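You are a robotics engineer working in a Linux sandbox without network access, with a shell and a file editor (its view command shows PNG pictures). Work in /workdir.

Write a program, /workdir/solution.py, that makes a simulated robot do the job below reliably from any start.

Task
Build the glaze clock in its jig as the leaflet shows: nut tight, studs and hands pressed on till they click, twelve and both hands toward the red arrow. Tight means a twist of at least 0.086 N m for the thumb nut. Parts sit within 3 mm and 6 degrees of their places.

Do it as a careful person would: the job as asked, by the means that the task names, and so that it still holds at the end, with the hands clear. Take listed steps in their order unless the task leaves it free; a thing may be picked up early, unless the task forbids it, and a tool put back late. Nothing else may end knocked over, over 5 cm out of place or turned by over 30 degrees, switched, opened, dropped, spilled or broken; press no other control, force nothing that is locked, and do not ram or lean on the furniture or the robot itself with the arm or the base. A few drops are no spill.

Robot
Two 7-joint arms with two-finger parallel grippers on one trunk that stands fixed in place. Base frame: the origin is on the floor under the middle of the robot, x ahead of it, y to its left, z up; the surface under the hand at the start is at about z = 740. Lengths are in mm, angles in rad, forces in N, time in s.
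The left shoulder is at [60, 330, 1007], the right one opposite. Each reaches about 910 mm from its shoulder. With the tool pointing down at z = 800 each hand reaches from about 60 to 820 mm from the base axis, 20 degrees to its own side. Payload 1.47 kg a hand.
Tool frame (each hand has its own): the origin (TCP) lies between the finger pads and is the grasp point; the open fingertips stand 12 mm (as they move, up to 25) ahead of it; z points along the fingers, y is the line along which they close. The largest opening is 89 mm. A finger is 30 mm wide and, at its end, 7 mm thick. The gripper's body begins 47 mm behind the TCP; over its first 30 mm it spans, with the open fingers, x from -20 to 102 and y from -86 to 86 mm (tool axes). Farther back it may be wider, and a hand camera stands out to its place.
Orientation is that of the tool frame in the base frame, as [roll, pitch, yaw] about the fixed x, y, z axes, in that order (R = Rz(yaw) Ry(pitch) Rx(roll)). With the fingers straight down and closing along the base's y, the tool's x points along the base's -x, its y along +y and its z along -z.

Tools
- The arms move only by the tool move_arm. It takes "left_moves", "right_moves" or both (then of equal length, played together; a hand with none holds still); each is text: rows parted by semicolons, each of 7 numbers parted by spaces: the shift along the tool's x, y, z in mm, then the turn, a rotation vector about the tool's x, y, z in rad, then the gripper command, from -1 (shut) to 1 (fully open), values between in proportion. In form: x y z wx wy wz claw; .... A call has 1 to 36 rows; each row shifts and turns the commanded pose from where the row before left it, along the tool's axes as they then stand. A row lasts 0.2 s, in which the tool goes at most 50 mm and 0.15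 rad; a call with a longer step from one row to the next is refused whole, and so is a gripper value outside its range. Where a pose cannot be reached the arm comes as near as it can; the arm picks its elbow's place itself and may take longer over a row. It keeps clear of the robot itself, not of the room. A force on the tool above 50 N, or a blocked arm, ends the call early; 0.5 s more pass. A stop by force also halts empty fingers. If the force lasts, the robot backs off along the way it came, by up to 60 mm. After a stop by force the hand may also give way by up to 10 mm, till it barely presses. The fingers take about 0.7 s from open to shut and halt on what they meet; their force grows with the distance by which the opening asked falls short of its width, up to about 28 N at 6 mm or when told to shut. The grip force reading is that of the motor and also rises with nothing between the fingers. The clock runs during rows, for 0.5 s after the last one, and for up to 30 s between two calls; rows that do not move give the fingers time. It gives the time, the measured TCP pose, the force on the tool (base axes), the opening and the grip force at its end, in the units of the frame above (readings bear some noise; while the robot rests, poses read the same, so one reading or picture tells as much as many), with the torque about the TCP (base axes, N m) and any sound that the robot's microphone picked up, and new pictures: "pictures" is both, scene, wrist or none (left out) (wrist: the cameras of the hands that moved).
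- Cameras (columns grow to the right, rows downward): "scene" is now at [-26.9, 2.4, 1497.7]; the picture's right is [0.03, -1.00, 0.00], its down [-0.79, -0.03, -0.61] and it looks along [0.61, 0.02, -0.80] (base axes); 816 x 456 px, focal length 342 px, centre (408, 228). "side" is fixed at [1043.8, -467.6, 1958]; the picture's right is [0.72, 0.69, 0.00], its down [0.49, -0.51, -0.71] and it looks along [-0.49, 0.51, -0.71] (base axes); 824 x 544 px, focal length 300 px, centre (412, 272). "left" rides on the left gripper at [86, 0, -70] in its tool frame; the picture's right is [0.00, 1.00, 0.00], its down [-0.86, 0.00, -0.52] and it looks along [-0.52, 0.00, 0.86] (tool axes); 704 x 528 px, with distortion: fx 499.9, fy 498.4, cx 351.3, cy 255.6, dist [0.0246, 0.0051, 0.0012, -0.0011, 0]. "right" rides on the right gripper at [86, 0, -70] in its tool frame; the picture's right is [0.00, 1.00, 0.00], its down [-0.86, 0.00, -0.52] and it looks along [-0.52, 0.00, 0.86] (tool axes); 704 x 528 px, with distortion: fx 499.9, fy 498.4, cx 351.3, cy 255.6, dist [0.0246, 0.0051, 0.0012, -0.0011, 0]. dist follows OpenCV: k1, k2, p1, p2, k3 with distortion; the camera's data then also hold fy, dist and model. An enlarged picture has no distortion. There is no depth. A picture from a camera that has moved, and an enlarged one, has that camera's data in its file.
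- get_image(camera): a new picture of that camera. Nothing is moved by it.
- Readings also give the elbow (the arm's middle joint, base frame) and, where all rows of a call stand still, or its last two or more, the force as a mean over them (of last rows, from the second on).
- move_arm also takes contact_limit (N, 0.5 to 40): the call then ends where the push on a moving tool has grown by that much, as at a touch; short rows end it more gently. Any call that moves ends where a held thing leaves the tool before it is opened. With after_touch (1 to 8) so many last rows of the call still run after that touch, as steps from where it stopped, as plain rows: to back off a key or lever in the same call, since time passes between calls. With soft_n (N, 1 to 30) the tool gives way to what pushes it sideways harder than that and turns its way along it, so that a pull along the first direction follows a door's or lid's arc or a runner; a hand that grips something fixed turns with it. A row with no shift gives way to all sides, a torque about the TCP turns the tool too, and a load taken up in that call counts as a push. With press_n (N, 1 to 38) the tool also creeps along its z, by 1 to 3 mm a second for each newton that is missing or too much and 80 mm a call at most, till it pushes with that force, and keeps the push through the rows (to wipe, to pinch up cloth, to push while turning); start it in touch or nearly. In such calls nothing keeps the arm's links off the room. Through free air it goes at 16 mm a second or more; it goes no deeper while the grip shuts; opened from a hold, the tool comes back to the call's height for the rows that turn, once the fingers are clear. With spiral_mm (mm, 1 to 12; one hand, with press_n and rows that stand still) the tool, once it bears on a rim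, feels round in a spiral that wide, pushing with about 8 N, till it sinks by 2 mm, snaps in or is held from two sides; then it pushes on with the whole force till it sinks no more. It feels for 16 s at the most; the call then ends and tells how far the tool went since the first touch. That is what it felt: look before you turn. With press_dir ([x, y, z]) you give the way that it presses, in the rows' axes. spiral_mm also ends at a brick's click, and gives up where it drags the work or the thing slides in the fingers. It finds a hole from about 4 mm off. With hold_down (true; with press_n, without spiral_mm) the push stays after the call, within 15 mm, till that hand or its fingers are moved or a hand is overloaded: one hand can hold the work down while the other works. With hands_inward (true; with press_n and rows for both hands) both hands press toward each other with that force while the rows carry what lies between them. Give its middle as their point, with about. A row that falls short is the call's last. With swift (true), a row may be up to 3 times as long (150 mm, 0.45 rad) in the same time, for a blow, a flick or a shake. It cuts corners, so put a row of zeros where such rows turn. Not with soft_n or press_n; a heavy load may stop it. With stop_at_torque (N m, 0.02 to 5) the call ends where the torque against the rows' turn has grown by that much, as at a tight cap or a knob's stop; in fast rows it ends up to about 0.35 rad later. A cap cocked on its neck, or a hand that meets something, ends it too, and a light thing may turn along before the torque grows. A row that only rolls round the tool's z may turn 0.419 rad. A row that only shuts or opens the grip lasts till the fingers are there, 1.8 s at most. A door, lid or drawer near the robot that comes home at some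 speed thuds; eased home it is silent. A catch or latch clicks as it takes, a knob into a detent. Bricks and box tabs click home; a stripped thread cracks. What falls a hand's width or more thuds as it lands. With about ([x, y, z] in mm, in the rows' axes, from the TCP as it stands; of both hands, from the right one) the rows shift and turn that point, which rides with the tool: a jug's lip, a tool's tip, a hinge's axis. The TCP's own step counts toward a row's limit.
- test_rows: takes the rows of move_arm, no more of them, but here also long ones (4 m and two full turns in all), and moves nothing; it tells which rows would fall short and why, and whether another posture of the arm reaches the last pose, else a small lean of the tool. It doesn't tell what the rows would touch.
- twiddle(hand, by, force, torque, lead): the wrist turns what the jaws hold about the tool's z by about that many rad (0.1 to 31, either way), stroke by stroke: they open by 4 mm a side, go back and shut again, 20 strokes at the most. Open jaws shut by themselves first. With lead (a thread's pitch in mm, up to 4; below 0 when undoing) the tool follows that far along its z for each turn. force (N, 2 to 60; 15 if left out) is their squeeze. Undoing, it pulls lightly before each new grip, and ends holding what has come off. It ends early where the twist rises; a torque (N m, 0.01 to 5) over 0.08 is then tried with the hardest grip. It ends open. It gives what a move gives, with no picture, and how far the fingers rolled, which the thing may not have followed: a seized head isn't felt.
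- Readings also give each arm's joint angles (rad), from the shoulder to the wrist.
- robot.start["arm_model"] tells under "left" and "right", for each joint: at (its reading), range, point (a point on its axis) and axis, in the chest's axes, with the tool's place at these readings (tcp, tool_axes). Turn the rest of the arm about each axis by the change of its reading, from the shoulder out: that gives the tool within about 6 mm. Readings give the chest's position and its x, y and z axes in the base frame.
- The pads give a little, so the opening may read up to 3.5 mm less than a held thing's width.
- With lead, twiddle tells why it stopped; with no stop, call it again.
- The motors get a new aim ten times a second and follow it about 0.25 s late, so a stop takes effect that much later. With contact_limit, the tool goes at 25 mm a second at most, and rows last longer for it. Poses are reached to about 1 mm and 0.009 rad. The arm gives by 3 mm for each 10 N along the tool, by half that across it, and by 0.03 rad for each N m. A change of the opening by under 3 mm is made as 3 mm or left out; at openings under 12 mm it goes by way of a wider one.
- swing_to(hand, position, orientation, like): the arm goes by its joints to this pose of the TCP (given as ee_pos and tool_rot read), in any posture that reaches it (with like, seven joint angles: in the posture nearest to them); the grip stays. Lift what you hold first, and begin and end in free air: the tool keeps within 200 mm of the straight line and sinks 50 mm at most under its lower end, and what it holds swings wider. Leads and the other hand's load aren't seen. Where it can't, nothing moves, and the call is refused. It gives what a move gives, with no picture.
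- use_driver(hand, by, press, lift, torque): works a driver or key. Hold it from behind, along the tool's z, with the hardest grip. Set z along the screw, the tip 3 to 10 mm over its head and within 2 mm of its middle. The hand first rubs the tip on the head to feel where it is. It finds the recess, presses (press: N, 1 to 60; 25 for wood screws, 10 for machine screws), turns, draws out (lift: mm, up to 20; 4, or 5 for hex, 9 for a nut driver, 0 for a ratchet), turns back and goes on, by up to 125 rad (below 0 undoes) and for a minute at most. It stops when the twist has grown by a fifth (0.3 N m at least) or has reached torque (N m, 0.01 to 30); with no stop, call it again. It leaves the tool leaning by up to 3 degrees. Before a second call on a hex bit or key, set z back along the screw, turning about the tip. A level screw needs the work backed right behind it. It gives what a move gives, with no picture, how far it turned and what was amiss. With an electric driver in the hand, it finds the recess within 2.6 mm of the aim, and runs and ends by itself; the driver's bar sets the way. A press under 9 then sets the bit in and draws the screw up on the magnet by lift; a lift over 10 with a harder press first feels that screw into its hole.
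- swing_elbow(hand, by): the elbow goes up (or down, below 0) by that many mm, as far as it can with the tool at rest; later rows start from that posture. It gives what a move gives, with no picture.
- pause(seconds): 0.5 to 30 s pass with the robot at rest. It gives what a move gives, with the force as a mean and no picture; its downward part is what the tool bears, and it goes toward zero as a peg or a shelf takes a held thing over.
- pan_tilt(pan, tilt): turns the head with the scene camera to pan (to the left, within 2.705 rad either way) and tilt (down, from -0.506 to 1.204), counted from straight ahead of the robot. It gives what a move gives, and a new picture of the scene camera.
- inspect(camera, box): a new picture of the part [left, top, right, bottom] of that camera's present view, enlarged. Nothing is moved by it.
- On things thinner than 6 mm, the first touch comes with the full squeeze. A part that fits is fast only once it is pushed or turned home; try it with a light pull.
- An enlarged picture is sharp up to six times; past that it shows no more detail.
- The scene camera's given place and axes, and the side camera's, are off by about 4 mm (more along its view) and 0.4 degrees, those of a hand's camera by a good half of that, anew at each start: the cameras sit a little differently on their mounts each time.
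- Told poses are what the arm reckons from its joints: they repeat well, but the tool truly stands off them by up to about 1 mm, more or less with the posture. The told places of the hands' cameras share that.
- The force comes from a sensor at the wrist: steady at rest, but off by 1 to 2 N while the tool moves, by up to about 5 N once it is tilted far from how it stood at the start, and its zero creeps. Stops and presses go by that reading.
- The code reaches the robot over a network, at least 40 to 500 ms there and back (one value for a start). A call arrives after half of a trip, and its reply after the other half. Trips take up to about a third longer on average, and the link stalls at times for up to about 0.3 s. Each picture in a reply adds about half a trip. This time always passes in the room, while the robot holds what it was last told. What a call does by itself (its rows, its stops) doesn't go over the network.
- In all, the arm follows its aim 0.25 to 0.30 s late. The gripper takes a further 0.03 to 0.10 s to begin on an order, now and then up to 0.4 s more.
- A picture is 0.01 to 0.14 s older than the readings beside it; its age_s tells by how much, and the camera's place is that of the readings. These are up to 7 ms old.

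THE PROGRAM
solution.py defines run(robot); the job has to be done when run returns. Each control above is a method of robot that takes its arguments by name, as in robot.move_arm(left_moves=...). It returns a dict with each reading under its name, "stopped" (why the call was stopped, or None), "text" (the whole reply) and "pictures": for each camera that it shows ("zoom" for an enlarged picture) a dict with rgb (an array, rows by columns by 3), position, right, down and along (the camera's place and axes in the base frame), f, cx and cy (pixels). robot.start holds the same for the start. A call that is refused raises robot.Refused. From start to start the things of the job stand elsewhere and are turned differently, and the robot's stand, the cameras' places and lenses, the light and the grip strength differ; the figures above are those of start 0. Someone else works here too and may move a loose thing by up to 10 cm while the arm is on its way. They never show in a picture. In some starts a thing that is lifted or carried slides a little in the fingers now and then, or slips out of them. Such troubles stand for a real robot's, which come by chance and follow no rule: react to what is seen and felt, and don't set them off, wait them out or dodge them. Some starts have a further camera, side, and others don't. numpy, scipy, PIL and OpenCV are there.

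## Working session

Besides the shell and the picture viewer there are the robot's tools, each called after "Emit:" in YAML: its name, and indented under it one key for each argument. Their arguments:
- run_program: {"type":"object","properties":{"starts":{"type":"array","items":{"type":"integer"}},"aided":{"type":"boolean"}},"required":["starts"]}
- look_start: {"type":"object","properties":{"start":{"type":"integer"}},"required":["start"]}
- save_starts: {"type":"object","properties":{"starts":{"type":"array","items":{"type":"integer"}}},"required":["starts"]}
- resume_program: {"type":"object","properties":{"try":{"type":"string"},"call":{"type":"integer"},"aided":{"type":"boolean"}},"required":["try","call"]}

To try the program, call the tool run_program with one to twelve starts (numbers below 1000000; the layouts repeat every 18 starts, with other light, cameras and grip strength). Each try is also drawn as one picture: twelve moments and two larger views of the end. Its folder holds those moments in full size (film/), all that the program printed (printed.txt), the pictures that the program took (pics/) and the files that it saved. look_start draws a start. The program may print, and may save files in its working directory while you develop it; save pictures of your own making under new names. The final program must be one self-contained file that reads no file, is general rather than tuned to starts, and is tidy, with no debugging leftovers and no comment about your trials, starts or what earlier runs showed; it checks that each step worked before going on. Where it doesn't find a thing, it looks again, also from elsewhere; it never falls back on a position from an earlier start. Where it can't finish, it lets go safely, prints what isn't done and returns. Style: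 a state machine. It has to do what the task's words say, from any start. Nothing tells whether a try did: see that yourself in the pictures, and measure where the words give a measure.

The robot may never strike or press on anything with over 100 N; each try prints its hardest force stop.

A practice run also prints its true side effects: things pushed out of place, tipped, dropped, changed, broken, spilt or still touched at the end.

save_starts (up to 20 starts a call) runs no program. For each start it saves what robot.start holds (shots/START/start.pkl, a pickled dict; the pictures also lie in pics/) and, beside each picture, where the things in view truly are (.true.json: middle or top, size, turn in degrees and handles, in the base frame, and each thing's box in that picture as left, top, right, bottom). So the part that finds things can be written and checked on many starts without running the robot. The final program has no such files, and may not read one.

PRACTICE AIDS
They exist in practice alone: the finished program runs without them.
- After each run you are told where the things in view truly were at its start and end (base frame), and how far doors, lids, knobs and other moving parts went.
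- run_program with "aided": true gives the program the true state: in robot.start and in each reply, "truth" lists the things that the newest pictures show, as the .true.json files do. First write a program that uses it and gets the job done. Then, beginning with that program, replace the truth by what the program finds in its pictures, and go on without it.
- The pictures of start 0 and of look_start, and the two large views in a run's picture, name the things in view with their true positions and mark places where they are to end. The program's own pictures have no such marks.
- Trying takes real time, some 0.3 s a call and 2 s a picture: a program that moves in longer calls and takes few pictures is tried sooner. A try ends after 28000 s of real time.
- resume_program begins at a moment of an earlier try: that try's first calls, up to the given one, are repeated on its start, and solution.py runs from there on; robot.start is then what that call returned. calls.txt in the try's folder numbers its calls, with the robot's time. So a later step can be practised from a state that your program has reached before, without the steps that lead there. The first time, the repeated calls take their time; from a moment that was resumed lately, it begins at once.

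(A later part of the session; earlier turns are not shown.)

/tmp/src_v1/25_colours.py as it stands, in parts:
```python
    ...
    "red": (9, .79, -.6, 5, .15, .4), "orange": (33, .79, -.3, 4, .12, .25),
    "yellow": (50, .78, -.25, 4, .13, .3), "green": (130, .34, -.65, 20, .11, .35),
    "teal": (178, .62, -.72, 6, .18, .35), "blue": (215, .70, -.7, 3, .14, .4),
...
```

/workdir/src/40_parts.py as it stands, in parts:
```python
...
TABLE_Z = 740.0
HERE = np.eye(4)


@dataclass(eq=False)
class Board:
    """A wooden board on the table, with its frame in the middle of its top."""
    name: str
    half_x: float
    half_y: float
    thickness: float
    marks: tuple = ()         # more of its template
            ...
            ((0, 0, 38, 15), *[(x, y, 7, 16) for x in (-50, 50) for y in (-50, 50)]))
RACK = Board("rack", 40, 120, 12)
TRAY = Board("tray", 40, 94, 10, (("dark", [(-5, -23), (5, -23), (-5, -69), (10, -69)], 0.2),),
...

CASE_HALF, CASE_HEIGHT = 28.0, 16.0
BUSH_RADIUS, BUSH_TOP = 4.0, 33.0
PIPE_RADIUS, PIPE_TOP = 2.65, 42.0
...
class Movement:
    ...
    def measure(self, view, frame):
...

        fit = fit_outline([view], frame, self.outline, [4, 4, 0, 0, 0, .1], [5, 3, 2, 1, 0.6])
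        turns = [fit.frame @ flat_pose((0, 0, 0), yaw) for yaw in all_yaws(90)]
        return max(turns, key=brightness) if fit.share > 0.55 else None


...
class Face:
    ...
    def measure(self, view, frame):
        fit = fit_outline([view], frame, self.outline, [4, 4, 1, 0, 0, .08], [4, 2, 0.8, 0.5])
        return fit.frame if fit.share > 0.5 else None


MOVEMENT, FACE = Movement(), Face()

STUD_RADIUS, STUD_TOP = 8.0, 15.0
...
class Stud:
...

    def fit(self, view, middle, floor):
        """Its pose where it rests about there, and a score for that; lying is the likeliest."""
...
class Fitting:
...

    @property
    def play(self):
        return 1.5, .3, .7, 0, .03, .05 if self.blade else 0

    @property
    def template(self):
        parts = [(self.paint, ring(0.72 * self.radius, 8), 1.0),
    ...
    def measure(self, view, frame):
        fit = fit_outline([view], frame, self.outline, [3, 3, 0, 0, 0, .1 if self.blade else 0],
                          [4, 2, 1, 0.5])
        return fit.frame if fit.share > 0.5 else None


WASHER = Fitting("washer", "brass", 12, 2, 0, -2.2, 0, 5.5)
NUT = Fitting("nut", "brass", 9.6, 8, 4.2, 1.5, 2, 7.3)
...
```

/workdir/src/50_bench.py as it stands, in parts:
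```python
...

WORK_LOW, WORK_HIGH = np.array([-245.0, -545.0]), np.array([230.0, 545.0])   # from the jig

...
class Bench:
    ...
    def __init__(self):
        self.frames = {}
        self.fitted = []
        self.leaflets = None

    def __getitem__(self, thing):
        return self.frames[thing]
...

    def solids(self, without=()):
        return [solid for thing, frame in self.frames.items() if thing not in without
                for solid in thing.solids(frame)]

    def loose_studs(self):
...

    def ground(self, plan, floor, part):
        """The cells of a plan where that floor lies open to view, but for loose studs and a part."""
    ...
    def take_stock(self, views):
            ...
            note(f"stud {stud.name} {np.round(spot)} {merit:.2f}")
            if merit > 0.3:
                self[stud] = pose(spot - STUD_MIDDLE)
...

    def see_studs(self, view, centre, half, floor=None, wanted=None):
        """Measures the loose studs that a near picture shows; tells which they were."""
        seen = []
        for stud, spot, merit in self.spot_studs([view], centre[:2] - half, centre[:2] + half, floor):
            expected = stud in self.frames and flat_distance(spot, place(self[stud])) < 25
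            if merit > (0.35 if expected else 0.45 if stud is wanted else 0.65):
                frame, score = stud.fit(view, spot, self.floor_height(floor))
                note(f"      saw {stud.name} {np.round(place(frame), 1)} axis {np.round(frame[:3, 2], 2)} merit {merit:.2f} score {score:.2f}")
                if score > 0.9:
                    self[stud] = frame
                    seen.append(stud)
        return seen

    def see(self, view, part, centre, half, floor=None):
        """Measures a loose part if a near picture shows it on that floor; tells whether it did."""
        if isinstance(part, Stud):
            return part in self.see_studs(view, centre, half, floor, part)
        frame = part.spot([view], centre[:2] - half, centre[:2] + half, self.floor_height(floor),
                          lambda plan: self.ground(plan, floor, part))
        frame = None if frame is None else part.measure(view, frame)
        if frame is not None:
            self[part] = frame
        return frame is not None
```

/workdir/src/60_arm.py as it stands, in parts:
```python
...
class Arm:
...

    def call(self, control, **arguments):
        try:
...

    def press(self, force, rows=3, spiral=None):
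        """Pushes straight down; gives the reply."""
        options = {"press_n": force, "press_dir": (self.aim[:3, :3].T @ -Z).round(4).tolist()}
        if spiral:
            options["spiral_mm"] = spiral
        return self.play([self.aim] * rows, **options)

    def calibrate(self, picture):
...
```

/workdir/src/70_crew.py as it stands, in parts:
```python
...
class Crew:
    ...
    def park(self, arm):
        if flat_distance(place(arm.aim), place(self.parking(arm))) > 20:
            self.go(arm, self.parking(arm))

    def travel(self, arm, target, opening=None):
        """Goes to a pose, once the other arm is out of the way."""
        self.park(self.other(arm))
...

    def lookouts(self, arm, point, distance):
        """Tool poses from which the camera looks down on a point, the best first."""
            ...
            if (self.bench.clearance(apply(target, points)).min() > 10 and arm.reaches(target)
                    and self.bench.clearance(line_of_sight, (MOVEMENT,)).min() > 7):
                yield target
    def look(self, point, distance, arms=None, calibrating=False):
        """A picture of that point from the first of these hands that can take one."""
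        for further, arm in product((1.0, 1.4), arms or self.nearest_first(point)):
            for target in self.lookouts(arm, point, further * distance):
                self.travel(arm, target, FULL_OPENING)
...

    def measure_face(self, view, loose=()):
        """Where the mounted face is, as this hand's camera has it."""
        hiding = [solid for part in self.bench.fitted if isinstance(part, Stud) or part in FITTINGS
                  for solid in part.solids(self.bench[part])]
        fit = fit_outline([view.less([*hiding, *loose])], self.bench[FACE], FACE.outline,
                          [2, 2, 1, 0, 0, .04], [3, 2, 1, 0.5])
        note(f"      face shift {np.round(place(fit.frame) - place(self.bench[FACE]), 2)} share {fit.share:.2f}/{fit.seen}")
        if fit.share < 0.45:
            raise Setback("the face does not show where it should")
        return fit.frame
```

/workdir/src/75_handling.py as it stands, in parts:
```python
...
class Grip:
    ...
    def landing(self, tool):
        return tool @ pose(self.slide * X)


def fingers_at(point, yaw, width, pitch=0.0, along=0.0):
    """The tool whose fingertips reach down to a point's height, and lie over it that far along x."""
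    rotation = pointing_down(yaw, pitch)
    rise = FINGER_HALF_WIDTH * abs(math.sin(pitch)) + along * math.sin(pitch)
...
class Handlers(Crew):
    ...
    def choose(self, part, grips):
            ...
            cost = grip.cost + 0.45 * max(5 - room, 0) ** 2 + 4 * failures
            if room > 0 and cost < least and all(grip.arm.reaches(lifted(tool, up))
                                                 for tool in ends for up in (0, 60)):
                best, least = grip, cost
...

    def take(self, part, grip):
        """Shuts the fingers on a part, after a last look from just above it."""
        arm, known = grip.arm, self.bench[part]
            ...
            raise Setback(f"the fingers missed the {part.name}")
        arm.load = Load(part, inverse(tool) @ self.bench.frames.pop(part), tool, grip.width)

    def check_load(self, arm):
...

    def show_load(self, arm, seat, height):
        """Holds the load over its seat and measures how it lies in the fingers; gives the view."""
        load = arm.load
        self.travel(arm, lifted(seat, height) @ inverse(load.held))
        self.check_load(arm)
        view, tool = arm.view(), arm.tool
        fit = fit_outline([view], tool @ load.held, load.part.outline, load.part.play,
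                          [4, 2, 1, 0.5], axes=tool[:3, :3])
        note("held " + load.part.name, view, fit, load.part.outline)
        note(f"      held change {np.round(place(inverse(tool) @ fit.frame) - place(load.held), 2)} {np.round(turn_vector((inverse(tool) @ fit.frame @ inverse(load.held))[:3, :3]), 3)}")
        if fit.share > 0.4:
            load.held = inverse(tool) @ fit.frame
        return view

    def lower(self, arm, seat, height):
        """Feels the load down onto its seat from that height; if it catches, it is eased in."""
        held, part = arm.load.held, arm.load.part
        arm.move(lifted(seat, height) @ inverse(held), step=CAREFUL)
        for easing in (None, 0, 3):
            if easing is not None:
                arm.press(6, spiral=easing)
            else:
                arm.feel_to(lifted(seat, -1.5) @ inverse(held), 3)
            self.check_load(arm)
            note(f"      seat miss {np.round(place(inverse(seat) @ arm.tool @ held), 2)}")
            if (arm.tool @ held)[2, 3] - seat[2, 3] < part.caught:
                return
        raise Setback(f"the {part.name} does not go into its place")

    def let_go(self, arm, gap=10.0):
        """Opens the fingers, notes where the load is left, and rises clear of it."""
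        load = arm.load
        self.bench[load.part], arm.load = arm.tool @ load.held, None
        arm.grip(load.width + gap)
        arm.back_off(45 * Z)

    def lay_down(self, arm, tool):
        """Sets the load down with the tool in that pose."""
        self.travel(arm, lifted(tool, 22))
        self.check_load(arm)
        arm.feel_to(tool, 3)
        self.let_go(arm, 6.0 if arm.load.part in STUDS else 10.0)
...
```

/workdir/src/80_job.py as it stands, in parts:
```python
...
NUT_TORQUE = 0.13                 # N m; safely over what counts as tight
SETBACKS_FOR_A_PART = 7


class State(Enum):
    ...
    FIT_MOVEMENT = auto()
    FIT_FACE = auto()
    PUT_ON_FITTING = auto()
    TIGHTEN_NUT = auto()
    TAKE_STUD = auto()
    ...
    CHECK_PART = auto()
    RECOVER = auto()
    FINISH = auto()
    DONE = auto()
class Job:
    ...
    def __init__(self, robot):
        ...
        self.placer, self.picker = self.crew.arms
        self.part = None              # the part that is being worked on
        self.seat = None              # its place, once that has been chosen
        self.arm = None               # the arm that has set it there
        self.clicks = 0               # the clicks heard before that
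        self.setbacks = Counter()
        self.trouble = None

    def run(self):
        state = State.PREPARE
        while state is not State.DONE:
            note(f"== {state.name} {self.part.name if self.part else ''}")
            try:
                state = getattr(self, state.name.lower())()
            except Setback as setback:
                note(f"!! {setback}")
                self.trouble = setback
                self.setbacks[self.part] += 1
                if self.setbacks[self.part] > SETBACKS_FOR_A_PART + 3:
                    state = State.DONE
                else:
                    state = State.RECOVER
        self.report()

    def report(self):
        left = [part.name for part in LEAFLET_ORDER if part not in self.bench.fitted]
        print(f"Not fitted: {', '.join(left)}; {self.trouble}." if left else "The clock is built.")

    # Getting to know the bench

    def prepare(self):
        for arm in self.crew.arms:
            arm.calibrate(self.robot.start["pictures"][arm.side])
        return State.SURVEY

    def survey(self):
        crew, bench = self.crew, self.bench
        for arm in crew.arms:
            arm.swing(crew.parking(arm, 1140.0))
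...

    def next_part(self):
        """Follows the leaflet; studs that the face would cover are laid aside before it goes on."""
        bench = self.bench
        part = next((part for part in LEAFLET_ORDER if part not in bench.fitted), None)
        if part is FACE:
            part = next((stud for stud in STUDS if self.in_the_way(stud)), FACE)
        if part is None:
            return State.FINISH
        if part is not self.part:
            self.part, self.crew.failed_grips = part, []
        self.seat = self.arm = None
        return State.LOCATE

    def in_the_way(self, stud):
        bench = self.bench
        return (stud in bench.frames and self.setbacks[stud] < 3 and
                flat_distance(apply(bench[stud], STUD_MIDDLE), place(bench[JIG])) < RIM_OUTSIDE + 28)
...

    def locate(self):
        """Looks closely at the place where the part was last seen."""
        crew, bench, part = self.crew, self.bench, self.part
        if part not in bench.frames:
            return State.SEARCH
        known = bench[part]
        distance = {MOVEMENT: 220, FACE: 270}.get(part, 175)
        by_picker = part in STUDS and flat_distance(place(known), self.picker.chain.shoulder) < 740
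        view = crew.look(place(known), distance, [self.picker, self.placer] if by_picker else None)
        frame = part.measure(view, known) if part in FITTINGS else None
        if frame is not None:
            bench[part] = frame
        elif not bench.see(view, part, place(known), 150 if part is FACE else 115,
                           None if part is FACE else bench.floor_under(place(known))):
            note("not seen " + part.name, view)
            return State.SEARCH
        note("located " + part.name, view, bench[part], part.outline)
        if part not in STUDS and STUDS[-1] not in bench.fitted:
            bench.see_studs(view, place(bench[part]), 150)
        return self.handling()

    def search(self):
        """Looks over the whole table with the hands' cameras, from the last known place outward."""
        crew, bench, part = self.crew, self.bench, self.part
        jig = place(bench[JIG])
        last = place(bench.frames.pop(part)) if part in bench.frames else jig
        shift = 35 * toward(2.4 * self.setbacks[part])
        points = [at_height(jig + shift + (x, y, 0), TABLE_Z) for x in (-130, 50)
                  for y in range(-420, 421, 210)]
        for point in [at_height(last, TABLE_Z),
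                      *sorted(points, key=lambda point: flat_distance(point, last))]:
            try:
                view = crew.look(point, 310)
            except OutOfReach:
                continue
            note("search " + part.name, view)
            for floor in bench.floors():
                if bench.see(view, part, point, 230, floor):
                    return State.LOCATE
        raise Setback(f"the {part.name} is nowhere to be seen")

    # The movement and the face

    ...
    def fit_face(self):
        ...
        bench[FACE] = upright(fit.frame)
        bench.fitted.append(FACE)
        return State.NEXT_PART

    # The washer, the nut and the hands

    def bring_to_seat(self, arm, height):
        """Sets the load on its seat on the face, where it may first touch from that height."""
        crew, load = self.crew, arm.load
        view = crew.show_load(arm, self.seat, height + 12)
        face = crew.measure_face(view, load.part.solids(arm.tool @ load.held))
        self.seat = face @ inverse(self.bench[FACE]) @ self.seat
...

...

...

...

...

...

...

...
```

```bash
cd /workdir && python - <<'E'
import re
def sub(path, old, new, count=1):
    s=open(path).read()
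    assert s.count(old)>=1, (path, old[:60])
    assert count!=1 or s.count(old)==1, (path, 'many', old[:60])
    open(path,'w').write(s.replace(old,new))

# colours, parts
sub('src/25_colours.py','"green": (130, .34, -.65, 20, .11, .35)','"green": (131, .35, -.6, 14, .10, .3)')
sub('src/40_parts.py','RACK = Board("rack", 40, 120, 12)','RACK = Board("rack", 41, 111, 12)')
sub('src/40_parts.py','''CASE_HALF, CASE_HEIGHT = 28.0, 16.0
''','''
def fit_resting(view, frame, outline):
    """Fits a large part that lies level or, failing that, with one side up on something."""
    level = fit_outline([view], frame, outline, [4, 4, .5, 0, 0, .1], [5, 3, 2, 1, 0.5])
    if level.share > 0.65:
        return level
    askew = fit_outline([view], level.frame, outline, [4, 4, 6, .15, .15, .1], [6, 4, 3, 2, 1, 0.5])
    return askew if askew.share > level.share + 0.12 else level


CASE_HALF, CASE_HEIGHT = 28.0, 16.0
''')
sub('src/40_parts.py','''        fit = fit_outline([view], frame, self.outline, [4, 4, 0, 0, 0, .1], [5, 3, 2, 1, 0.6])
        turns = [fit.frame @ flat_pose((0, 0, 0), yaw) for yaw in all_yaws(90)]
        return max(turns, key=brightness) if fit.share > 0.55 else None
''','''        fit = fit_resting(view, frame, self.outline)
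        turns = [fit.frame @ flat_pose((0, 0, 0), yaw) for yaw in all_yaws(90)]
        return Sighting(max(turns, key=brightness), fit.share)
''')
sub('src/40_parts.py','''        fit = fit_outline([view], frame, self.outline, [4, 4, 1, 0, 0, .08], [4, 2, 0.8, 0.5])
        return fit.frame if fit.share > 0.5 else None


MOVEMENT, FACE = Movement(), Face()
''','''        fit = fit_resting(view, frame, self.outline)
        return Sighting(fit.frame, fit.share)


MOVEMENT, FACE = Movement(), Face()
SHAFT_STAGES = ((BUSH_RADIUS, 0, 10.0), (PIPE_RADIUS, 11, 19.3), (PIN_RADIUS, 20, 27.3))


def shaft_outline(eye, lowest):
    """The shaft, from that height over the dial on."""
    parts = []
    for stage, (radius, low, high) in enumerate(SHAFT_STAGES):
        low = max(low, lowest)
        if high > low + 3:
            outline = hull_outline(eye, turned_points([(radius, low), (radius, high)]), 0.6)
            keep = outline[0][:, 2] > low + 0.5
            for radius, low, high in SHAFT_STAGES[stage + 1:]:
                keep &= ~behind(outline[0], eye, radius + 0.6, low - 1, high)
            parts.append(chosen(outline, keep))
    return joined(parts)

''')
sub('src/40_parts.py','''                          [4, 2, 1, 0.5])
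        return fit.frame if fit.share > 0.5 else None


WASHER''','''                          [4, 2, 1, 0.5])
        return Sighting(fit.frame, fit.share)


WASHER''')
sub('src/40_parts.py','''HERE = np.eye(4)

''','''HERE = np.eye(4)


@dataclass
class Sighting:
    """Where a picture shows a part, and how surely, from 0 to 1."""
    frame: np.ndarray = None
    merit: float = 0.0

''')

# bench
sub('src/50_bench.py','np.array([-245.0, -545.0]), np.array([230.0, 545.0])','np.array([-228.0, -530.0]), np.array([230.0, 530.0])')
sub('src/50_bench.py','''        self.fitted = []
        self.leaflets = None
''','''        self.fitted = []
        self.leaflets = None
        self.shaft = np.zeros(3)          # where it comes through the dial, in the face's frame
''')
sub('src/50_bench.py','''    def ground(self, plan''','''    def on_floor(self, point):
        return at_height(point, self.floor_height(self.floor_under(point + Z)))

    def seat_on_face(self, part):
        return apply(self[FACE], part.hole if part in STUDS else self.shaft + part.seat * Z)

    def face_error(self):
        return wrap(yaw_of(self[FACE]) - yaw_of(self[JIG]))

    def ground(self, plan''')
sub('src/50_bench.py','if merit > 0.3:','if merit > 0.5:')
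s=open('src/50_bench.py').read()
s=s[:s.index('    def see_studs')]+'''    def see_studs(self, view, centre, half, floor=None, wanted=None):
        """Notes the loose studs that a near picture shows, but gives the sighting of a wanted one."""
        sighting = Sighting()
        for stud, spot, merit in self.spot_studs([view], centre[:2] - half, centre[:2] + half, floor):
            known = stud in self.frames
            expected = known and flat_distance(spot, place(self[stud])) < 25
            if stud is not wanted and floor is not None:
                continue
            if merit > (0.35 if expected or stud is wanted else 0.85 if known else 0.7):
                frame, score = stud.fit(view, spot, self.floor_height(floor))
                note(f"      saw {stud.name} {np.round(place(frame), 1)} axis {np.round(frame[:3, 2], 2)} merit {merit:.2f} score {score:.2f}")
                if score > 0.9 and stud is wanted:
                    sighting = Sighting(frame, merit)
                elif score > 0.9:
                    self[stud] = frame
        return sighting

    def see_on(self, floor, view, part, centre, half):
        if part in STUDS:
            return self.see_studs(view, centre, half, floor, part)
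        frame = part.spot([view], centre[:2] - half, centre[:2] + half, self.floor_height(floor),
                          lambda plan: self.ground(plan, floor, part))
        return Sighting() if frame is None else part.measure(view, frame)

    def see(self, view, part, centre, half):
        """The best sighting of a loose part in a near picture, on the table or else on a thing."""
        best = self.see_on(None, view, part, centre, half)
        for floor in self.floors()[1:]:
            near = floor.solids(self[floor])[0].distance(centre) < half
            if best.merit < 0.5 and near and floor is not part:
                best = max(best, self.see_on(floor, view, part, centre, half),
                           key=lambda sighting: sighting.merit)
        return best

'''
open('src/50_bench.py','w').write(s)

# arm
sub('src/60_arm.py','''    def call(self, control''','''    @property
    def twisted(self):
        """Whether the elbow has wandered far from straight up."""
        return abs(self.readings[self.side + "_joint angles"][2]) > 0.6

    def call(self, control''')
sub('src/60_arm.py','''    def press(self, force, rows=3, spiral=None):
        """Pushes straight down; gives the reply."""
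        options = {"press_n": force, "press_dir": (self.aim[:3, :3].T @ -Z).round(4).tolist()}
        if spiral:
            options["spiral_mm"] = spiral
        return self.play([self.aim] * rows, **options)
''','''    def press(self, force):
        """Pushes straight down; the aim leans inward, as the arm gives way outward."""
        way = unit(-Z - 0.2 * toward(self.facing(place(self.aim))))
        self.play([self.aim] * 3, press_n=force, press_dir=(self.aim[:3, :3].T @ way).tolist())

    def rub(self, point):
        """Slides the tool over that point while it bears down lightly."""
        way = at_height(point - place(self.aim), 0)
        self.play([shifted(self.aim, part * way) for part in (1 / 3, 2 / 3, 1)], press_n=5,
                  press_dir=(self.aim[:3, :3].T @ -Z).tolist())
''')

# crew
sub('src/70_crew.py','''            self.go(arm, self.parking(arm))
''','''            self.go(arm, self.parking(arm))
        if arm.twisted and not arm.load:
            arm.swing(self.parking(arm))
''')
sub('src/70_crew.py','def lookouts(self, arm, point, distance):','def lookouts(self, arm, point, distance, margin):')
sub('src/70_crew.py','(MOVEMENT,)).min() > 7):','(MOVEMENT,)).min() > margin):')
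sub('src/70_crew.py','''        for further, arm in product((1.0, 1.4), arms or self.nearest_first(point)):
            for target in self.lookouts(arm, point, further * distance):''','''        for margin, further, arm in product((7, -99), (1.0, 1.4), arms or self.nearest_first(point)):
            for target in self.lookouts(arm, point, further * distance, margin):''')
s=open('src/70_crew.py').read()
s=s[:s.index('    def measure_face')]+'''    def measure_face(self, view, loose=()):
        """Notes where the mounted face and the shaft are, as this hand's camera has them."""
        bench = self.bench
        on_shaft = [part for part in bench.fitted if part in FITTINGS]
        view = view.less([*loose, *[solid for part in bench.fitted if part in STUDS
                                    for solid in part.solids(bench[part])]])
        fit = fit_outline([view.less([solid for part in on_shaft for solid in part.solids(bench[part])])],
                          bench[FACE], FACE.outline, [2, 2, 1, 0, 0, .04], [4, 2, 1, 0.5])
        note(f"      face shift {np.round(place(fit.frame) - place(bench[FACE]), 2)} share {fit.share:.2f}/{fit.seen} yaw {wrap(yaw_of(fit.frame) - yaw_of(bench[JIG])):.3f}")
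        if fit.share < 0.45:
            raise Setback("the face does not show where it should")
        bench[FACE] = fit.frame
        lowest = max((part.seat + part.height for part in on_shaft), default=0)
        if lowest < 15:
            shaft = fit_outline([view], fit.frame @ pose(bench.shaft),
                                lambda eye: shaft_outline(eye, lowest), [1, 1, 0, 0, 0, 0],
                                [2, 1, 0.5, 0.3])
            note(f"      shaft {np.round(place(inverse(fit.frame) @ shaft.frame), 2)} share {shaft.share:.2f}/{shaft.seen}")
            if shaft.share > 0.7 and shaft.seen > 30 and not loose_in_line(view, shaft):
                bench.shaft = place(inverse(fit.frame) @ shaft.frame)

'''
s=s.replace(" and not loose_in_line(view, shaft)","")
open('src/70_crew.py','w').write(s)
E
```

```text
(no output)
```

```bash
cd /workdir && python - <<'E'
def sub(path, old, new):
    s=open(path).read()
    assert s.count(old)==1, (path, s.count(old), old[:60])
    open(path,'w').write(s.replace(old,new))
def between(path, a, b, new):
    s=open(path).read(); i=s.index(a); j=s.index(b,i) if b else len(s)
    open(path,'w').write(s[:i]+new+s[j:])

between('src/70_crew.py','    def measure_face',None,'''    def measure_face(self, view, mounted):
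        """Notes where the face with these parts on it and the shaft are, as this camera has them."""
        bench = self.bench
        on_shaft = [part for part in mounted if part in FITTINGS]
        view = view.less(bench.solids_of(part for part in mounted if part in STUDS))
        fit = fit_outline([view.less(bench.solids_of(on_shaft))], bench[FACE], FACE.outline,
                          [2, 2, 1, 0, 0, .04], [4, 2, 1, 0.5])
        note(f"      face shift {np.round(place(fit.frame) - place(bench[FACE]), 2)} share {fit.share:.2f}/{fit.seen} yaw {wrap(yaw_of(fit.frame) - yaw_of(bench[JIG])):.3f}")
        if fit.share < 0.45:
            raise Setback("the face does not show where it should")
        bench[FACE] = fit.frame
        lowest = max((part.seat + part.height for part in on_shaft), default=0)
        if HOUR_HAND not in mounted:
            shaft = fit_outline([view], fit.frame @ pose(bench.shaft),
                                lambda eye: shaft_outline(eye, lowest), [1, 1, 0, 0, 0, 0],
                                [2, 1, 0.5, 0.3])
            note(f"      shaft {np.round(place(inverse(fit.frame) @ shaft.frame), 2)} share {shaft.share:.2f}/{shaft.seen}")
            if shaft.share > 0.7 and shaft.seen > 30:
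                bench.shaft = place(inverse(fit.frame) @ shaft.frame)

''')
sub('src/50_bench.py','''    def solids(self, without=()):
        return [solid for thing, frame in self.frames.items() if thing not in without
                for solid in thing.solids(frame)]
''','''    def solids_of(self, things):
        return [solid for thing in things for solid in thing.solids(self[thing])]

    def solids(self, without=()):
        return self.solids_of(thing for thing in self.frames if thing not in without)
''')

H='src/75_handling.py'
sub(H,'if room > 0 and cost < least and all(grip.arm.reaches(lifted(tool, up))\n                                                 for','if room > -5 and cost < least and all(grip.arm.reaches(lifted(tool, up))\n                                                  for')
sub(H,'''    def take(self, part, grip):
        """Shuts the fingers on a part, after a last look from just above it."""''','''    def shut_on(self, part, grip):
        """Shuts the fingers on a part, after a last look from just above it; gives the tool's pose."""''')
sub(H,'''        arm.load = Load(part, inverse(tool) @ self.bench.frames.pop(part), tool, grip.width)
''','''        return tool

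    def take(self, part, grip):
        tool = self.shut_on(part, grip)
        grip.arm.load = Load(part, inverse(tool) @ self.bench.frames.pop(part), tool, grip.width)
''')
between(H,'    def show_load','    def let_go','''    def show_load(self, arm, seat, height):
        """Holds the load over its seat and measures how it lies in the fingers; gives the view."""
        load = arm.load
        self.travel(arm, lifted(seat, height) @ inverse(load.held))
        self.check_load(arm)
        view, tool = arm.view(), arm.tool
        fits = [fit_outline([view], tool @ pose(slid * Z) @ load.held, load.part.outline,
                            load.part.play, [4, 2, 1, 0.5], axes=tool[:3, :3]) for slid in (0, 4, 8)]
        fit = fits[0] if fits[0].share > 0.7 else max(fits, key=lambda fit: fit.share)
        note("held " + load.part.name, view, fit, load.part.outline)
        note(f"      held change {np.round(place(inverse(tool) @ fit.frame) - place(load.held), 2)} {np.round(turn_vector((inverse(tool) @ fit.frame @ inverse(load.held))[:3, :3]), 3)}")
        if fit.share > 0.45:
            load.held = inverse(tool) @ fit.frame
        return view.less(load.part.solids(tool @ load.held))

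    def lower(self, arm, seat, height):
        """Feels the load down onto its seat from that height; where it catches, it is eased about."""
        part, goal = arm.load.part, seat @ inverse(arm.load.held)

        def left():
            self.check_load(arm)
            note(f"      seat miss {np.round(place(arm.tool) - place(goal), 2)}")
            return arm.tool[2, 3] - goal[2, 3]

        arm.move(lifted(goal, height), step=CAREFUL)
        arm.feel_to(lifted(goal, -1.5), 3)
        for shift in (np.zeros(3), *ring(1.3, 5), *ring(2.4, 8)):
            before = left()
            if before < part.caught:
                return
            arm.rub(place(goal) + shift)
            if part.caught < left() < before - 1.5:
                arm.feel_to(lifted(arm.aim, -1.5 - left()), 3)
        raise Setback(f"the {part.name} does not go into its place")

''')
sub(H,'''    def lay_down(self, arm, tool):
        """Sets the load down with the tool in that pose."""
        self.travel(arm, lifted(tool, 22))
        self.check_load(arm)
''','''    def lay_down(self, arm, tool, height=22.0):
        """Sets the load down with the tool in that pose, feeling its way from that height."""
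        self.travel(arm, lifted(tool, height))
''')

J='src/80_job.py'
sub(J,'SETBACKS_FOR_A_PART = 7\n','SETBACKS_FOR_A_PART = 9\nSTEPS_FOR_A_PART = 80\n')
sub(J,'    FIT_FACE = auto()\n','    FIT_FACE = auto()\n    TURN_FACE = auto()\n')
sub(J,'    RECOVER = auto()\n','    INSPECT = auto()\n    RECOVER = auto()\n')
between(J,'        self.part = None   ','    # Getting to know','''        self.part = None              # the part that is being worked on
        self.searched = False         # whether a search has just turned it up
        self.seat = None              # its place, once that has been chosen
        self.arm = None               # the arm that brings it there
        self.stance = None            # that arm's pose, once it has let go of it there
        self.clicks = 0               # the clicks that the arm had heard till then
        self.fast = False             # whether it has been felt or heard to go home
        self.steps, self.setbacks = Counter(), Counter()
        self.trouble, self.flaws = "it took too many tries", []

    def run(self):
        state = State.PREPARE
        while state is not State.DONE:
            self.steps[self.part] += 1
            if self.steps[self.part] == STEPS_FOR_A_PART:
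                state = State.RECOVER
            note(f"== {state.name} {self.part.name if self.part else ''}")
            try:
                state = getattr(self, state.name.lower())()
            except Setback as setback:
                note(f"!! {setback}")
                self.trouble = setback
                self.setbacks[self.part] += 1
                stuck = self.setbacks[self.part] > SETBACKS_FOR_A_PART + 3
                state = State.DONE if stuck else State.RECOVER
        self.report()

    def report(self):
        left = [part.name for part in LEAFLET_ORDER if part not in self.bench.fitted]
        if left:
            print(f"Not fitted: {', '.join(left)}; {self.trouble}.")
        elif self.flaws:
            print(f"All parts are on, but {'; '.join(self.flaws)}.")
        else:
            print("The clock is built.")

''')
between(J,'    def next_part','    def in_the_way','''    def next_part(self):
        """Follows the leaflet; studs that the face would cover are laid aside before it goes on."""
        bench = self.bench
        part = next((part for part in LEAFLET_ORDER if part not in bench.fitted), None)
        if part is None:
            return State.INSPECT
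        if part is FACE:
            part = next((stud for stud in STUDS if self.in_the_way(stud)), FACE)
        if part is not self.part:
            self.part, self.crew.failed_grips = part, []
        self.stance, self.fast, self.searched = None, False, False
        if part is NUT and abs(bench.face_error()) > 0.035 and self.steps[NUT] < 12:
            return State.TURN_FACE
        return State.LOCATE

''')
between(J,'    def locate(self)','    # The movement and the face','''    def locate(self):
        """Looks closely at the place where the part was last seen."""
        crew, bench, part = self.crew, self.bench, self.part
        if part not in bench.frames:
            return State.SEARCH
        known = bench[part]
        distance = {MOVEMENT: 220, FACE: 270}.get(part, 175)
        by_picker = part in STUDS and flat_distance(place(known), self.picker.chain.shoulder) < 740
        view = crew.look(place(known), distance, [self.picker, self.placer] if by_picker else None)
        seen = part.measure(view, known) if part in FITTINGS else Sighting()
        if seen.merit < 0.6:
            seen = bench.see(view, part, place(known), 150 if part is FACE else 115)
        expected = seen.merit and flat_distance(place(seen.frame), place(known)) < 25
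        trusted = self.searched or expected and self.setbacks[part] < 2
        if seen.merit < ((0.35 if trusted else 0.7) if part in STUDS else 0.5):
            note("not seen " + part.name, view)
            if self.searched:
                raise Setback(f"the {part.name} does not show from near")
            return State.SEARCH
        bench[part] = seen.frame
        note("located " + part.name, view, bench[part], part.outline)
        if part not in STUDS and STUDS[-1] not in bench.fitted:
            bench.see_studs(view, place(bench[part]), 150)
        return self.handling()

    def search(self):
        """Looks over the whole table with the hands' cameras, from the last known place outward."""
        crew, bench, part = self.crew, self.bench, self.part
        jig = place(bench[JIG])
        last = place(bench.frames.pop(part)) if part in bench.frames else jig
        shift = 35 * toward(2.4 * self.setbacks[part])
        points = [at_height(jig + shift + (x, y, 0), TABLE_Z + 40) for x in (-130, 50)
                  for y in range(-420, 421, 210)]
        best = Sighting()
        for point in [last, *sorted(points, key=lambda point: flat_distance(point, last))]:
            try:
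                view = crew.look(bench.on_floor(point), 310)
            except OutOfReach:
                continue
            seen = bench.see(view, part, point, 230)
            note(f"search {part.name}", view, seen.frame, part.outline)
            if seen.merit:
                seen.merit -= 0.12 * sum(flat_distance(place(tool), place(seen.frame)) < 25
                                         for tool in crew.failed_grips)
            best = max(best, seen, key=lambda sighting: sighting.merit)
            if best.merit > (0.78 if part in STUDS else 0.6):
                break
        if best.merit < 0.35:
            raise Setback(f"the {part.name} is nowhere to be seen")
        bench[part], self.searched = best.frame, True
        return State.LOCATE

''')
sub(J,'''        bench.fitted.append(FACE)
        return State.NEXT_PART
''','''        bench.fitted.append(FACE)
        note(f"      face error {bench.face_error():.3f}")
        return State.NEXT_PART

    def turn_face(self):
        """Turns the loose face on the shaft by its rim, till its twelve points to the arrow."""
        crew, bench = self.crew, self.bench
        seat = flat_pose(place(bench[FACE]), yaw_of(bench[JIG]))
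        grip = crew.choose(FACE, face_grips([self.placer, self.picker], bench[FACE], seat))
        arm, tool = grip.arm, crew.shut_on(FACE, grip)
        arm.feel_to(pose(place(bench[FACE]), seat[:3, :3]) @ inverse(bench[FACE]) @ tool)
        arm.grip(grip.opening)
        arm.back_off(45 * Z)
        crew.measure_face(crew.look(place(seat), 200, [arm]), bench.fitted)
        return State.NEXT_PART
''')
between(J,'    def bring_to_seat','    def put_on_fitting','''    def bring_to_seat(self, arm, height):
        """Sets the load on its seat on the face, where it may first touch from that height."""
        crew, bench = self.crew, self.bench
        crew.measure_face(crew.show_load(arm, self.seat, height + 12), bench.fitted)
        self.seat = pose(bench.seat_on_face(self.part), self.seat[:3, :3])
        self.arm, self.clicks = arm, arm.clicks
        crew.lower(arm, self.seat, height + 3)

    def leave_on_seat(self):
        self.stance = self.arm.aim
        self.crew.let_go(self.arm, 6.0 if self.part in STUDS else 10.0)

''')
sub(J,'seat = flat_pose(place(bench[FACE]) + part.seat * Z, yaw_of(bench[JIG]))\n        floor = bench.floor_height(bench.floor_under(place(bench[part]) + Z))\n','seat = flat_pose(bench.seat_on_face(part), yaw_of(bench[JIG]))\n        floor = bench.on_floor(place(bench[part]))[2]\n')
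sub(J,'''        crew.let_go(grip.arm)
        return State.TIGHTEN_NUT if part is NUT else State.CHECK_PART
''','''        self.leave_on_seat()
        self.fast = part is WASHER
        return State.TIGHTEN_NUT if part is NUT else State.CHECK_PART
''')
between(J,'    def tighten_nut','    # The studs','''    def tighten_nut(self):
        """Runs the nut down, two turns at a time, till the twist tells that it is tight."""
        crew, middle = self.crew, place(self.seat)
        ways = [(arm, fingers_at(middle + 3 * Z, arm.facing(middle), 2 * NUT.radius))
                for arm in (self.arm, crew.other(self.arm))]
        self.arm, self.stance = next((way for way in ways if way[0].reaches(way[1], 30)), ways[0])
        arm = self.arm
        crew.travel(arm, lifted(self.stance, 35), 2 * NUT.radius + 10)
        for _ in range(7):
            if arm.feel_to(pose(place(self.stance), arm.aim[:3, :3])) > 3:
                raise Setback("the fingers met something beside the nut")
            reply = arm.call("twiddle", hand=arm.side, by=2 * math.tau, force=15, torque=NUT_TORQUE,
                             lead=NUT_PITCH)
            arm.aim, arm.opening = arm.tool, arm.width
            if "rose to the torque" in reply["text"]:
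                self.fast = True
                arm.back_off(45 * Z)
                return State.CHECK_PART
        raise Setback("the nut does not come tight")

''')
sub(J,"floor = bench.floor_height(bench.floor_under(place(frame)))\n        grips","floor = bench.on_floor(place(frame))[2]\n        grips")
sub(J,"hole = apply(bench[FACE], self.part.hole)\n","hole = bench.seat_on_face(self.part)\n")
between(J,'    def press_home','def lies_near','''    def press_home(self):
        """Presses the held part in, no harder than it takes to make it click."""
        arm = self.arm
        for force in (12, 17, 22):
            if arm.clicks == self.clicks:
                arm.press(force)
                note(f"      seat miss {np.round(place(arm.tool @ arm.load.held) - place(self.seat), 2)}")
        self.fast = arm.clicks > self.clicks
        self.leave_on_seat()
        return State.CHECK_PART

    def push_home(self):
        """Pushes on top of a part with the shut fingertips, where a grip slid on it."""
        arm, part = self.arm, self.part
        top = place(self.seat) + (STUD_TOP if part in STUDS else part.height) * Z
        tool = fingers_at(top, yaw_of(self.stance), 0,
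                          along=place(inverse(self.stance) @ self.seat)[0])
        self.crew.travel(arm, lifted(tool, 30), SHUT)
        arm.move(lifted(tool, 12), step=CAREFUL)
        arm.feel_to(lifted(tool, -2), 3)
        note(f"      top at {arm.tool[2, 3] - tool[2, 3]:.1f}")
        for force in (20, 28, 36):
            if arm.clicks == self.clicks:
                arm.press(force)
        note(f"      top at {arm.tool[2, 3] - tool[2, 3]:.1f}")
        self.fast = arm.clicks > self.clicks or abs(arm.tool[2, 3] - tool[2, 3]) < 1.5
        arm.back_off(45 * Z)
        return State.CHECK_PART

    def check_part(self):
        """Looks whether the part sits on its seat, and goes on only if it is fast there."""
        crew, bench, part = self.crew, self.bench, self.part
        crew.travel(self.arm, lifted(self.stance, 50), 50)
        view = self.arm.view()
        bench[part] = self.seat
        crew.measure_face(view, [*bench.fitted, part])
        self.seat = pose(bench.seat_on_face(part), self.seat[:3, :3])
        fit = part.fit_seated(view, self.seat)
        note("check " + part.name, view, fit, part.outline)
        note(f"      sits {np.round(place(fit.frame) - place(self.seat), 2)} {yaw_of(inverse(self.seat) @ fit.frame):.3f}")
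        shown, proud = fit.share > 0.45, fit.frame[2, 3] - self.seat[2, 3]
        if self.fast and not (shown and proud > 2.5):
            bench[part] = self.seat
            bench.fitted.append(part)
            return State.NEXT_PART
        self.fast = False
        if shown and part is not WASHER and proud < part.caught + 1:
            return State.TIGHTEN_NUT if part is NUT else State.PUSH_HOME
        bench[part], self.stance = fit.frame if shown else self.seat, None
        raise Setback(f"the {part.name} does not sit in its place")

    def inspect(self):
        """A last look at the whole clock."""
        crew, bench = self.crew, self.bench
        view = crew.look(place(bench[FACE]), 220, [self.placer, self.picker])
        crew.measure_face(view, bench.fitted)
        if abs(bench.face_error()) > 0.1:
            self.flaws.append("the twelve does not point to the arrow")
        for hand in (HOUR_HAND, MINUTE_HAND):
            fit = hand.fit_seated(view, flat_pose(bench.seat_on_face(hand), yaw_of(bench[JIG])))
            note("final " + hand.name, view, fit, hand.outline)
            note(f"      yaw {wrap(yaw_of(fit.frame) - yaw_of(bench[JIG])):.3f}")
            if fit.share > 0.5 and abs(wrap(yaw_of(fit.frame) - yaw_of(bench[JIG]))) > 0.1:
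                self.flaws.append(f"the {hand.name} does not point to the arrow")
        return State.FINISH

    # When a step has not worked

    def recover(self):
        """Brings the hands clear, and puts down what they still hold."""
        crew, bench = self.crew, self.bench
        for arm in (self.placer, self.picker):
            arm.aim = arm.tool
            if arm.load and arm.width < 1.5:
                below = bench.on_floor(place(arm.aim @ arm.load.held))
                bench[arm.load.part], arm.load = pose(below), None
            if not arm.load:
                arm.grip(min(arm.width + 6, FULL_OPENING))
            arm.back_off(40 * (Z if arm.aim[2, 2] < -0.9 else -arm.aim[:3, 2]))
        for arm in (self.placer, self.picker):
            if arm.load and arm.load.part in STUDS:
                crew.shift_stud(arm, self.picker)
            elif arm.load:
                crew.lay_down(arm, arm.load.source, 45)
        if (self.setbacks[self.part] > SETBACKS_FOR_A_PART
                or self.steps[self.part] >= STEPS_FOR_A_PART):
            return State.FINISH
        if self.part is None:
            return State.SURVEY
        released = self.stance is not None and self.part not in bench.fitted
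        return State.CHECK_PART if released else State.NEXT_PART

    def finish(self):
        for arm in self.crew.arms:
            self.crew.park(arm)
        return State.DONE


''')
sub('src/40_parts.py','''    def fit(self, view, middle, floor):''','''    def fit_seated(self, view, seat):
        return fit_outline([view], seat, head_outline, [.3, .3, 3, 0, 0, 0], [3, 2, 1, 0.5])

    def fit(self, view, middle, floor):''')
sub('src/40_parts.py','''        return Sighting(fit.frame, fit.share)


WASHER''','''        return Sighting(fit.frame, fit.share)

    def fit_seated(self, view, seat):
        """It may sit on its seat, or be caught higher up the shaft."""
        fits = [fit_outline([view], lifted(seat, up), self.outline,
                            [.3, .3, 3, 0, 0, .1 if self.blade else 0], [3, 2, 1, 0.5])
                for up in (0, 5, 10)]
        return fits[0] if fits[0].share > 0.55 else max(fits, key=lambda fit: fit.share)


WASHER''')
E
./build.sh && python dev/names.py solution.py | head -20
```

```text
unused local x in hull
unused local y in hull
unused local tip in hand_points
unused local inner in hand_points
unused local across in hand_points
unused local near in spot_studs
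unused local yaw in between
unused local way in rub
unused local readings in __init__
unused local height in route
unused local tips in fitting_grips
unused local cost in shift_stud
unused local shift in search
unused local middle in tighten_nut
unused local views in note
unused _time
```

Emit:
run_program:
  starts: [36,37,38,44]

```text
start 36: the program ran to its end; ended at 1176 s after 667 calls; force stops 0; side effects: none; picture: runs/009_start36/film.png
truly, at the start (base frame, mm): clock movement middle [555.0, 107.0, 765.0], turned -121.0 degrees; clock face middle [586.0, 340.0, 750.0], turned 55.0 degrees; brass washer middle [530.0, -213.0, 759.0], turned -95.0 degrees; thumb nut middle [526.0, -259.0, 762.0], turned -95.0 degrees; hour stud middle [678.0, 97.0, 748.0], turned -52.0 degrees; hour stud middle [735.0, -367.0, 748.0], turned -39.0 degrees; hour stud middle [738.0, -327.0, 748.0], turned -161.0 degrees; hour stud middle [684.0, -369.0, 748.0], turned -144.0 degrees; hour stud middle [468.0, 98.0, 748.0], turned -19.0 degrees; hour stud middle [570.0, -415.0, 748.0], turned 82.0 degrees; hour stud middle [648.0, -429.0, 748.0], turned -56.0 degrees; hour stud middle [546.0, -136.0, 748.0], turned -74.0 degrees; hour stud middle [493.0, -29.0, 748.0], turned 150.0 degrees; hour stud middle [405.0, -320.0, 748.0], turned 147.0 degrees; hour stud middle [771.0, -129.0, 748.0], turned 87.0 degrees; hour stud middle [524.0, -107.0, 748.0], turned 59.0 degrees
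truly, at the end (base frame, mm): clock movement middle [624.0, 0.0, 777.0], turned -89.0 degrees; clock face middle [615.0, 0.0, 778.0], turned -89.0 degrees; brass washer middle [616.0, 0.0, 775.0], turned -79.0 degrees; thumb nut middle [615.0, 0.0, 780.0], turned -84.0 degrees; hour stud middle [676.0, 0.0, 779.0], turned 82.0 degrees; hour stud middle [669.0, -30.0, 779.0], turned 56.0 degrees; hour stud middle [647.0, -53.0, 779.0], turned 38.0 degrees; hour stud middle [616.0, -61.0, 779.0], turned -11.0 degrees; hour stud middle [586.0, -54.0, 779.0], turned -43.0 degrees; hour stud middle [563.0, -32.0, 779.0], turned 135.0 degrees; hour stud middle [554.0, -1.0, 779.0], turned 85.0 degrees; hour stud middle [562.0, 29.0, 779.0], turned 56.0 degrees; hour stud middle [584.0, 52.0, 779.0], turned -104.0 degrees; hour stud middle [614.0, 61.0, 779.0], turned 7.0 degrees; hour stud middle [645.0, 53.0, 779.0], turned 148.0 degrees; hour stud middle [668.0, 31.0, 779.0], turned 106.0 degrees
The clock is built.

start 37: the program ran to its end; ended at 1445 s after 833 calls; force stops 0; side effects: none; picture: runs/009_start37/film.png
truly, at the start (base frame, mm): clock movement middle [508.0, 308.0, 765.0], turned -69.0 degrees; clock face middle [699.0, 441.0, 750.0], turned -73.0 degrees; brass washer middle [575.0, -73.0, 759.0], turned -92.0 degrees; thumb nut middle [573.0, -119.0, 762.0], turned -92.0 degrees; hour stud middle [592.0, -35.0, 748.0], turned -36.0 degrees; hour stud middle [811.0, -116.0, 748.0], turned 131.0 degrees; hour stud middle [721.0, -362.0, 748.0], turned -49.0 degrees; hour stud middle [640.0, -258.0, 748.0], turned 96.0 degrees; hour stud middle [675.0, 0.0, 748.0], turned 47.0 degrees; hour stud middle [522.0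, -97.0, 748.0], turned -45.0 degrees; hour stud middle [692.0, -300.0, 748.0], turned 14.0 degrees; hour stud middle [792.0, 102.0, 748.0], turned 50.0 degrees; hour stud middle [512.0, 60.0, 748.0], turned -96.0 degrees; hour stud middle [759.0, -295.0, 748.0], turned -82.0 degrees; hour stud middle [623.0, 193.0, 751.0], turned -69.0 degrees; hour stud middle [814.0, 95.0, 748.0], turned -164.0 degrees
truly, at the end (base frame, mm): clock movement middle [674.0, 100.0, 777.0], turned -89.0 degrees; clock face middle [666.0, 100.0, 778.0], turned -89.0 degrees; brass washer middle [666.0, 100.0, 775.0], turned -74.0 degrees; thumb nut middle [665.0, 100.0, 780.0], turned -88.0 degrees; hour stud middle [727.0, 101.0, 779.0], turned 83.0 degrees; hour stud middle [719.0, 70.0, 779.0], turned 49.0 degrees; hour stud middle [698.0, 47.0, 779.0], turned 24.0 degrees; hour stud middle [667.0, 39.0, 779.0], turned -10.0 degrees; hour stud middle [637.0, 46.0, 779.0], turned 140.0 degrees; hour stud middle [614.0, 68.0, 779.0], turned 120.0 degrees; hour stud middle [605.0, 98.0, 779.0], turned 102.0 degrees; hour stud middle [612.0, 129.0, 779.0], turned 107.0 degrees; hour stud middle [634.0, 152.0, 779.0], turned 33.0 degrees; hour stud middle [665.0, 161.0, 779.0], turned 7.0 degrees; hour stud middle [695.0, 153.0, 779.0], turned 111.0 degrees; hour stud middle [718.0, 131.0, 779.0], turned 128.0 degrees
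The clock is built.

start 38: the program ran to its end; ended at 791 s after 401 calls; force stops 0; side effects: none; picture: runs/009_start38/film.png
truly, at the start (base frame, mm): clock movement middle [328.0, 127.0, 765.0], turned -12.0 degrees; clock face middle [506.0, 310.0, 750.0], turned 7.0 degrees; brass washer middle [353.0, -102.0, 759.0], turned -92.0 degrees; thumb nut middle [351.0, -148.0, 762.0], turned -92.0 degrees; hour stud middle [303.0, -156.0, 748.0], turned -15.0 degrees; hour stud middle [583.0, 50.0, 750.0], turned 22.0 degrees; hour stud middle [473.0, -37.0, 748.0], turned 60.0 degrees; hour stud middle [620.0, -294.0, 748.0], turned 94.0 degrees; hour stud middle [439.0, -71.0, 748.0], turned 27.0 degrees; hour stud middle [567.0, -234.0, 748.0], turned -124.0 degrees; hour stud middle [321.0, -38.0, 748.0], turned 4.0 degrees; hour stud middle [306.0, -183.0, 748.0], turned 39.0 degrees; hour stud middle [567.0, -78.0, 748.0], turned -141.0 degrees; hour stud middle [307.0, -371.0, 748.0], turned -86.0 degrees; hour stud middle [306.0, -80.0, 748.0], turned 91.0 degrees; hour stud middle [307.0, 34.0, 748.0], turned -110.0 degrees
truly, at the end (base frame, mm): clock movement middle [474.0, 50.0, 777.0], turned -88.0 degrees; clock face middle [465.0, 50.0, 778.0], turned -89.0 degrees; brass washer middle [465.0, 50.0, 775.0], turned -88.0 degrees; thumb nut middle [465.0, 50.0, 780.0], turned -91.0 degrees; hour stud middle [526.0, 51.0, 779.0], turned 80.0 degrees; hour stud middle [518.0, 20.0, 779.0], turned -124.0 degrees; hour stud middle [496.0, -2.0, 779.0], turned -14.0 degrees; hour stud middle [572.0, -369.0, 748.0], turned 75.0 degrees; hour stud middle [439.0, -71.0, 748.0], turned 27.0 degrees; hour stud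 middle [567.0, -234.0, 748.0], turned -124.0 degrees; hour stud middle [321.0, -38.0, 748.0], turned 4.0 degrees; hour stud middle [306.0, -183.0, 748.0], turned 39.0 degrees; hour stud middle [567.0, -78.0, 748.0], turned -141.0 degrees; hour stud middle [307.0, -371.0, 748.0], turned -86.0 degrees; hour stud middle [306.0, -80.0, 748.0], turned 91.0 degrees; hour stud middle [307.0, 34.0, 748.0], turned -110.0 degrees
Not fitted: green stud, teal stud, blue stud, purple stud, pink stud, white stud, tan stud, brown stud, black stud, hour hand, minute hand; the right arm fell short of its goal.

start 44: the program ran to its end; ended at 1277 s after 696 calls; force stops 0; side effects: none; picture: runs/009_start44/film.png
truly, at the start (base frame, mm): clock movement middle [498.0, 242.0, 765.0], turned -23.0 degrees; clock face middle [668.0, 399.0, 750.0], turned -155.0 degrees; brass washer middle [541.0, -61.0, 759.0], turned -88.0 degrees; thumb nut middle [543.0, -107.0, 762.0], turned -88.0 degrees; hour stud middle [585.0, -21.0, 748.0], turned 146.0 degrees; hour stud middle [496.0, -46.0, 748.0], turned -2.0 degrees; hour stud middle [447.0, -122.0, 748.0], turned 89.0 degrees; hour stud middle [521.0, -352.0, 748.0], turned 133.0 degrees; hour stud middle [508.0, 38.0, 748.0], turned 8.0 degrees; hour stud middle [796.0, 107.0, 748.0], turned 146.0 degrees; hour stud middle [783.0, -127.0, 748.0], turned -107.0 degrees; hour stud middle [717.0, -327.0, 748.0], turned -35.0 degrees; hour stud middle [624.0, -140.0, 750.0], turned 157.0 degrees; hour stud middle [811.0, -276.0, 748.0], turned 143.0 degrees; hour stud middle [777.0, -250.0, 748.0], turned -45.0 degrees; hour stud middle [617.0, -62.0, 748.0], turned 111.0 degrees
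truly, at the end (base frame, mm): clock movement middle [674.0, 100.0, 777.0], turned -88.0 degrees; clock face middle [665.0, 99.0, 778.0], turned -92.0 degrees; brass washer middle [665.0, 100.0, 775.0], turned -71.0 degrees; thumb nut middle [665.0, 100.0, 780.0], turned -77.0 degrees; hour stud middle [726.0, 97.0, 779.0], turned 100.0 degrees; hour stud middle [717.0, 67.0, 779.0], turned 68.0 degrees; hour stud middle [694.0, 45.0, 779.0], turned 46.0 degrees; hour stud middle [663.0, 38.0, 779.0], turned 5.0 degrees; hour stud middle [633.0, 48.0, 779.0], turned 159.0 degrees; hour stud middle [611.0, 71.0, 779.0], turned 114.0 degrees; hour stud middle [604.0, 102.0, 779.0], turned -121.0 degrees; hour stud middle [613.0, 132.0, 779.0], turned 46.0 degrees; hour stud middle [637.0, 153.0, 780.0], turned -172.0 degrees; hour stud middle [667.0, 160.0, 779.0], turned -24.0 degrees; hour stud middle [697.0, 151.0, 779.0], turned 133.0 degrees; hour stud middle [719.0, 128.0, 779.0], turned -175.0 degrees
The clock is built.
```

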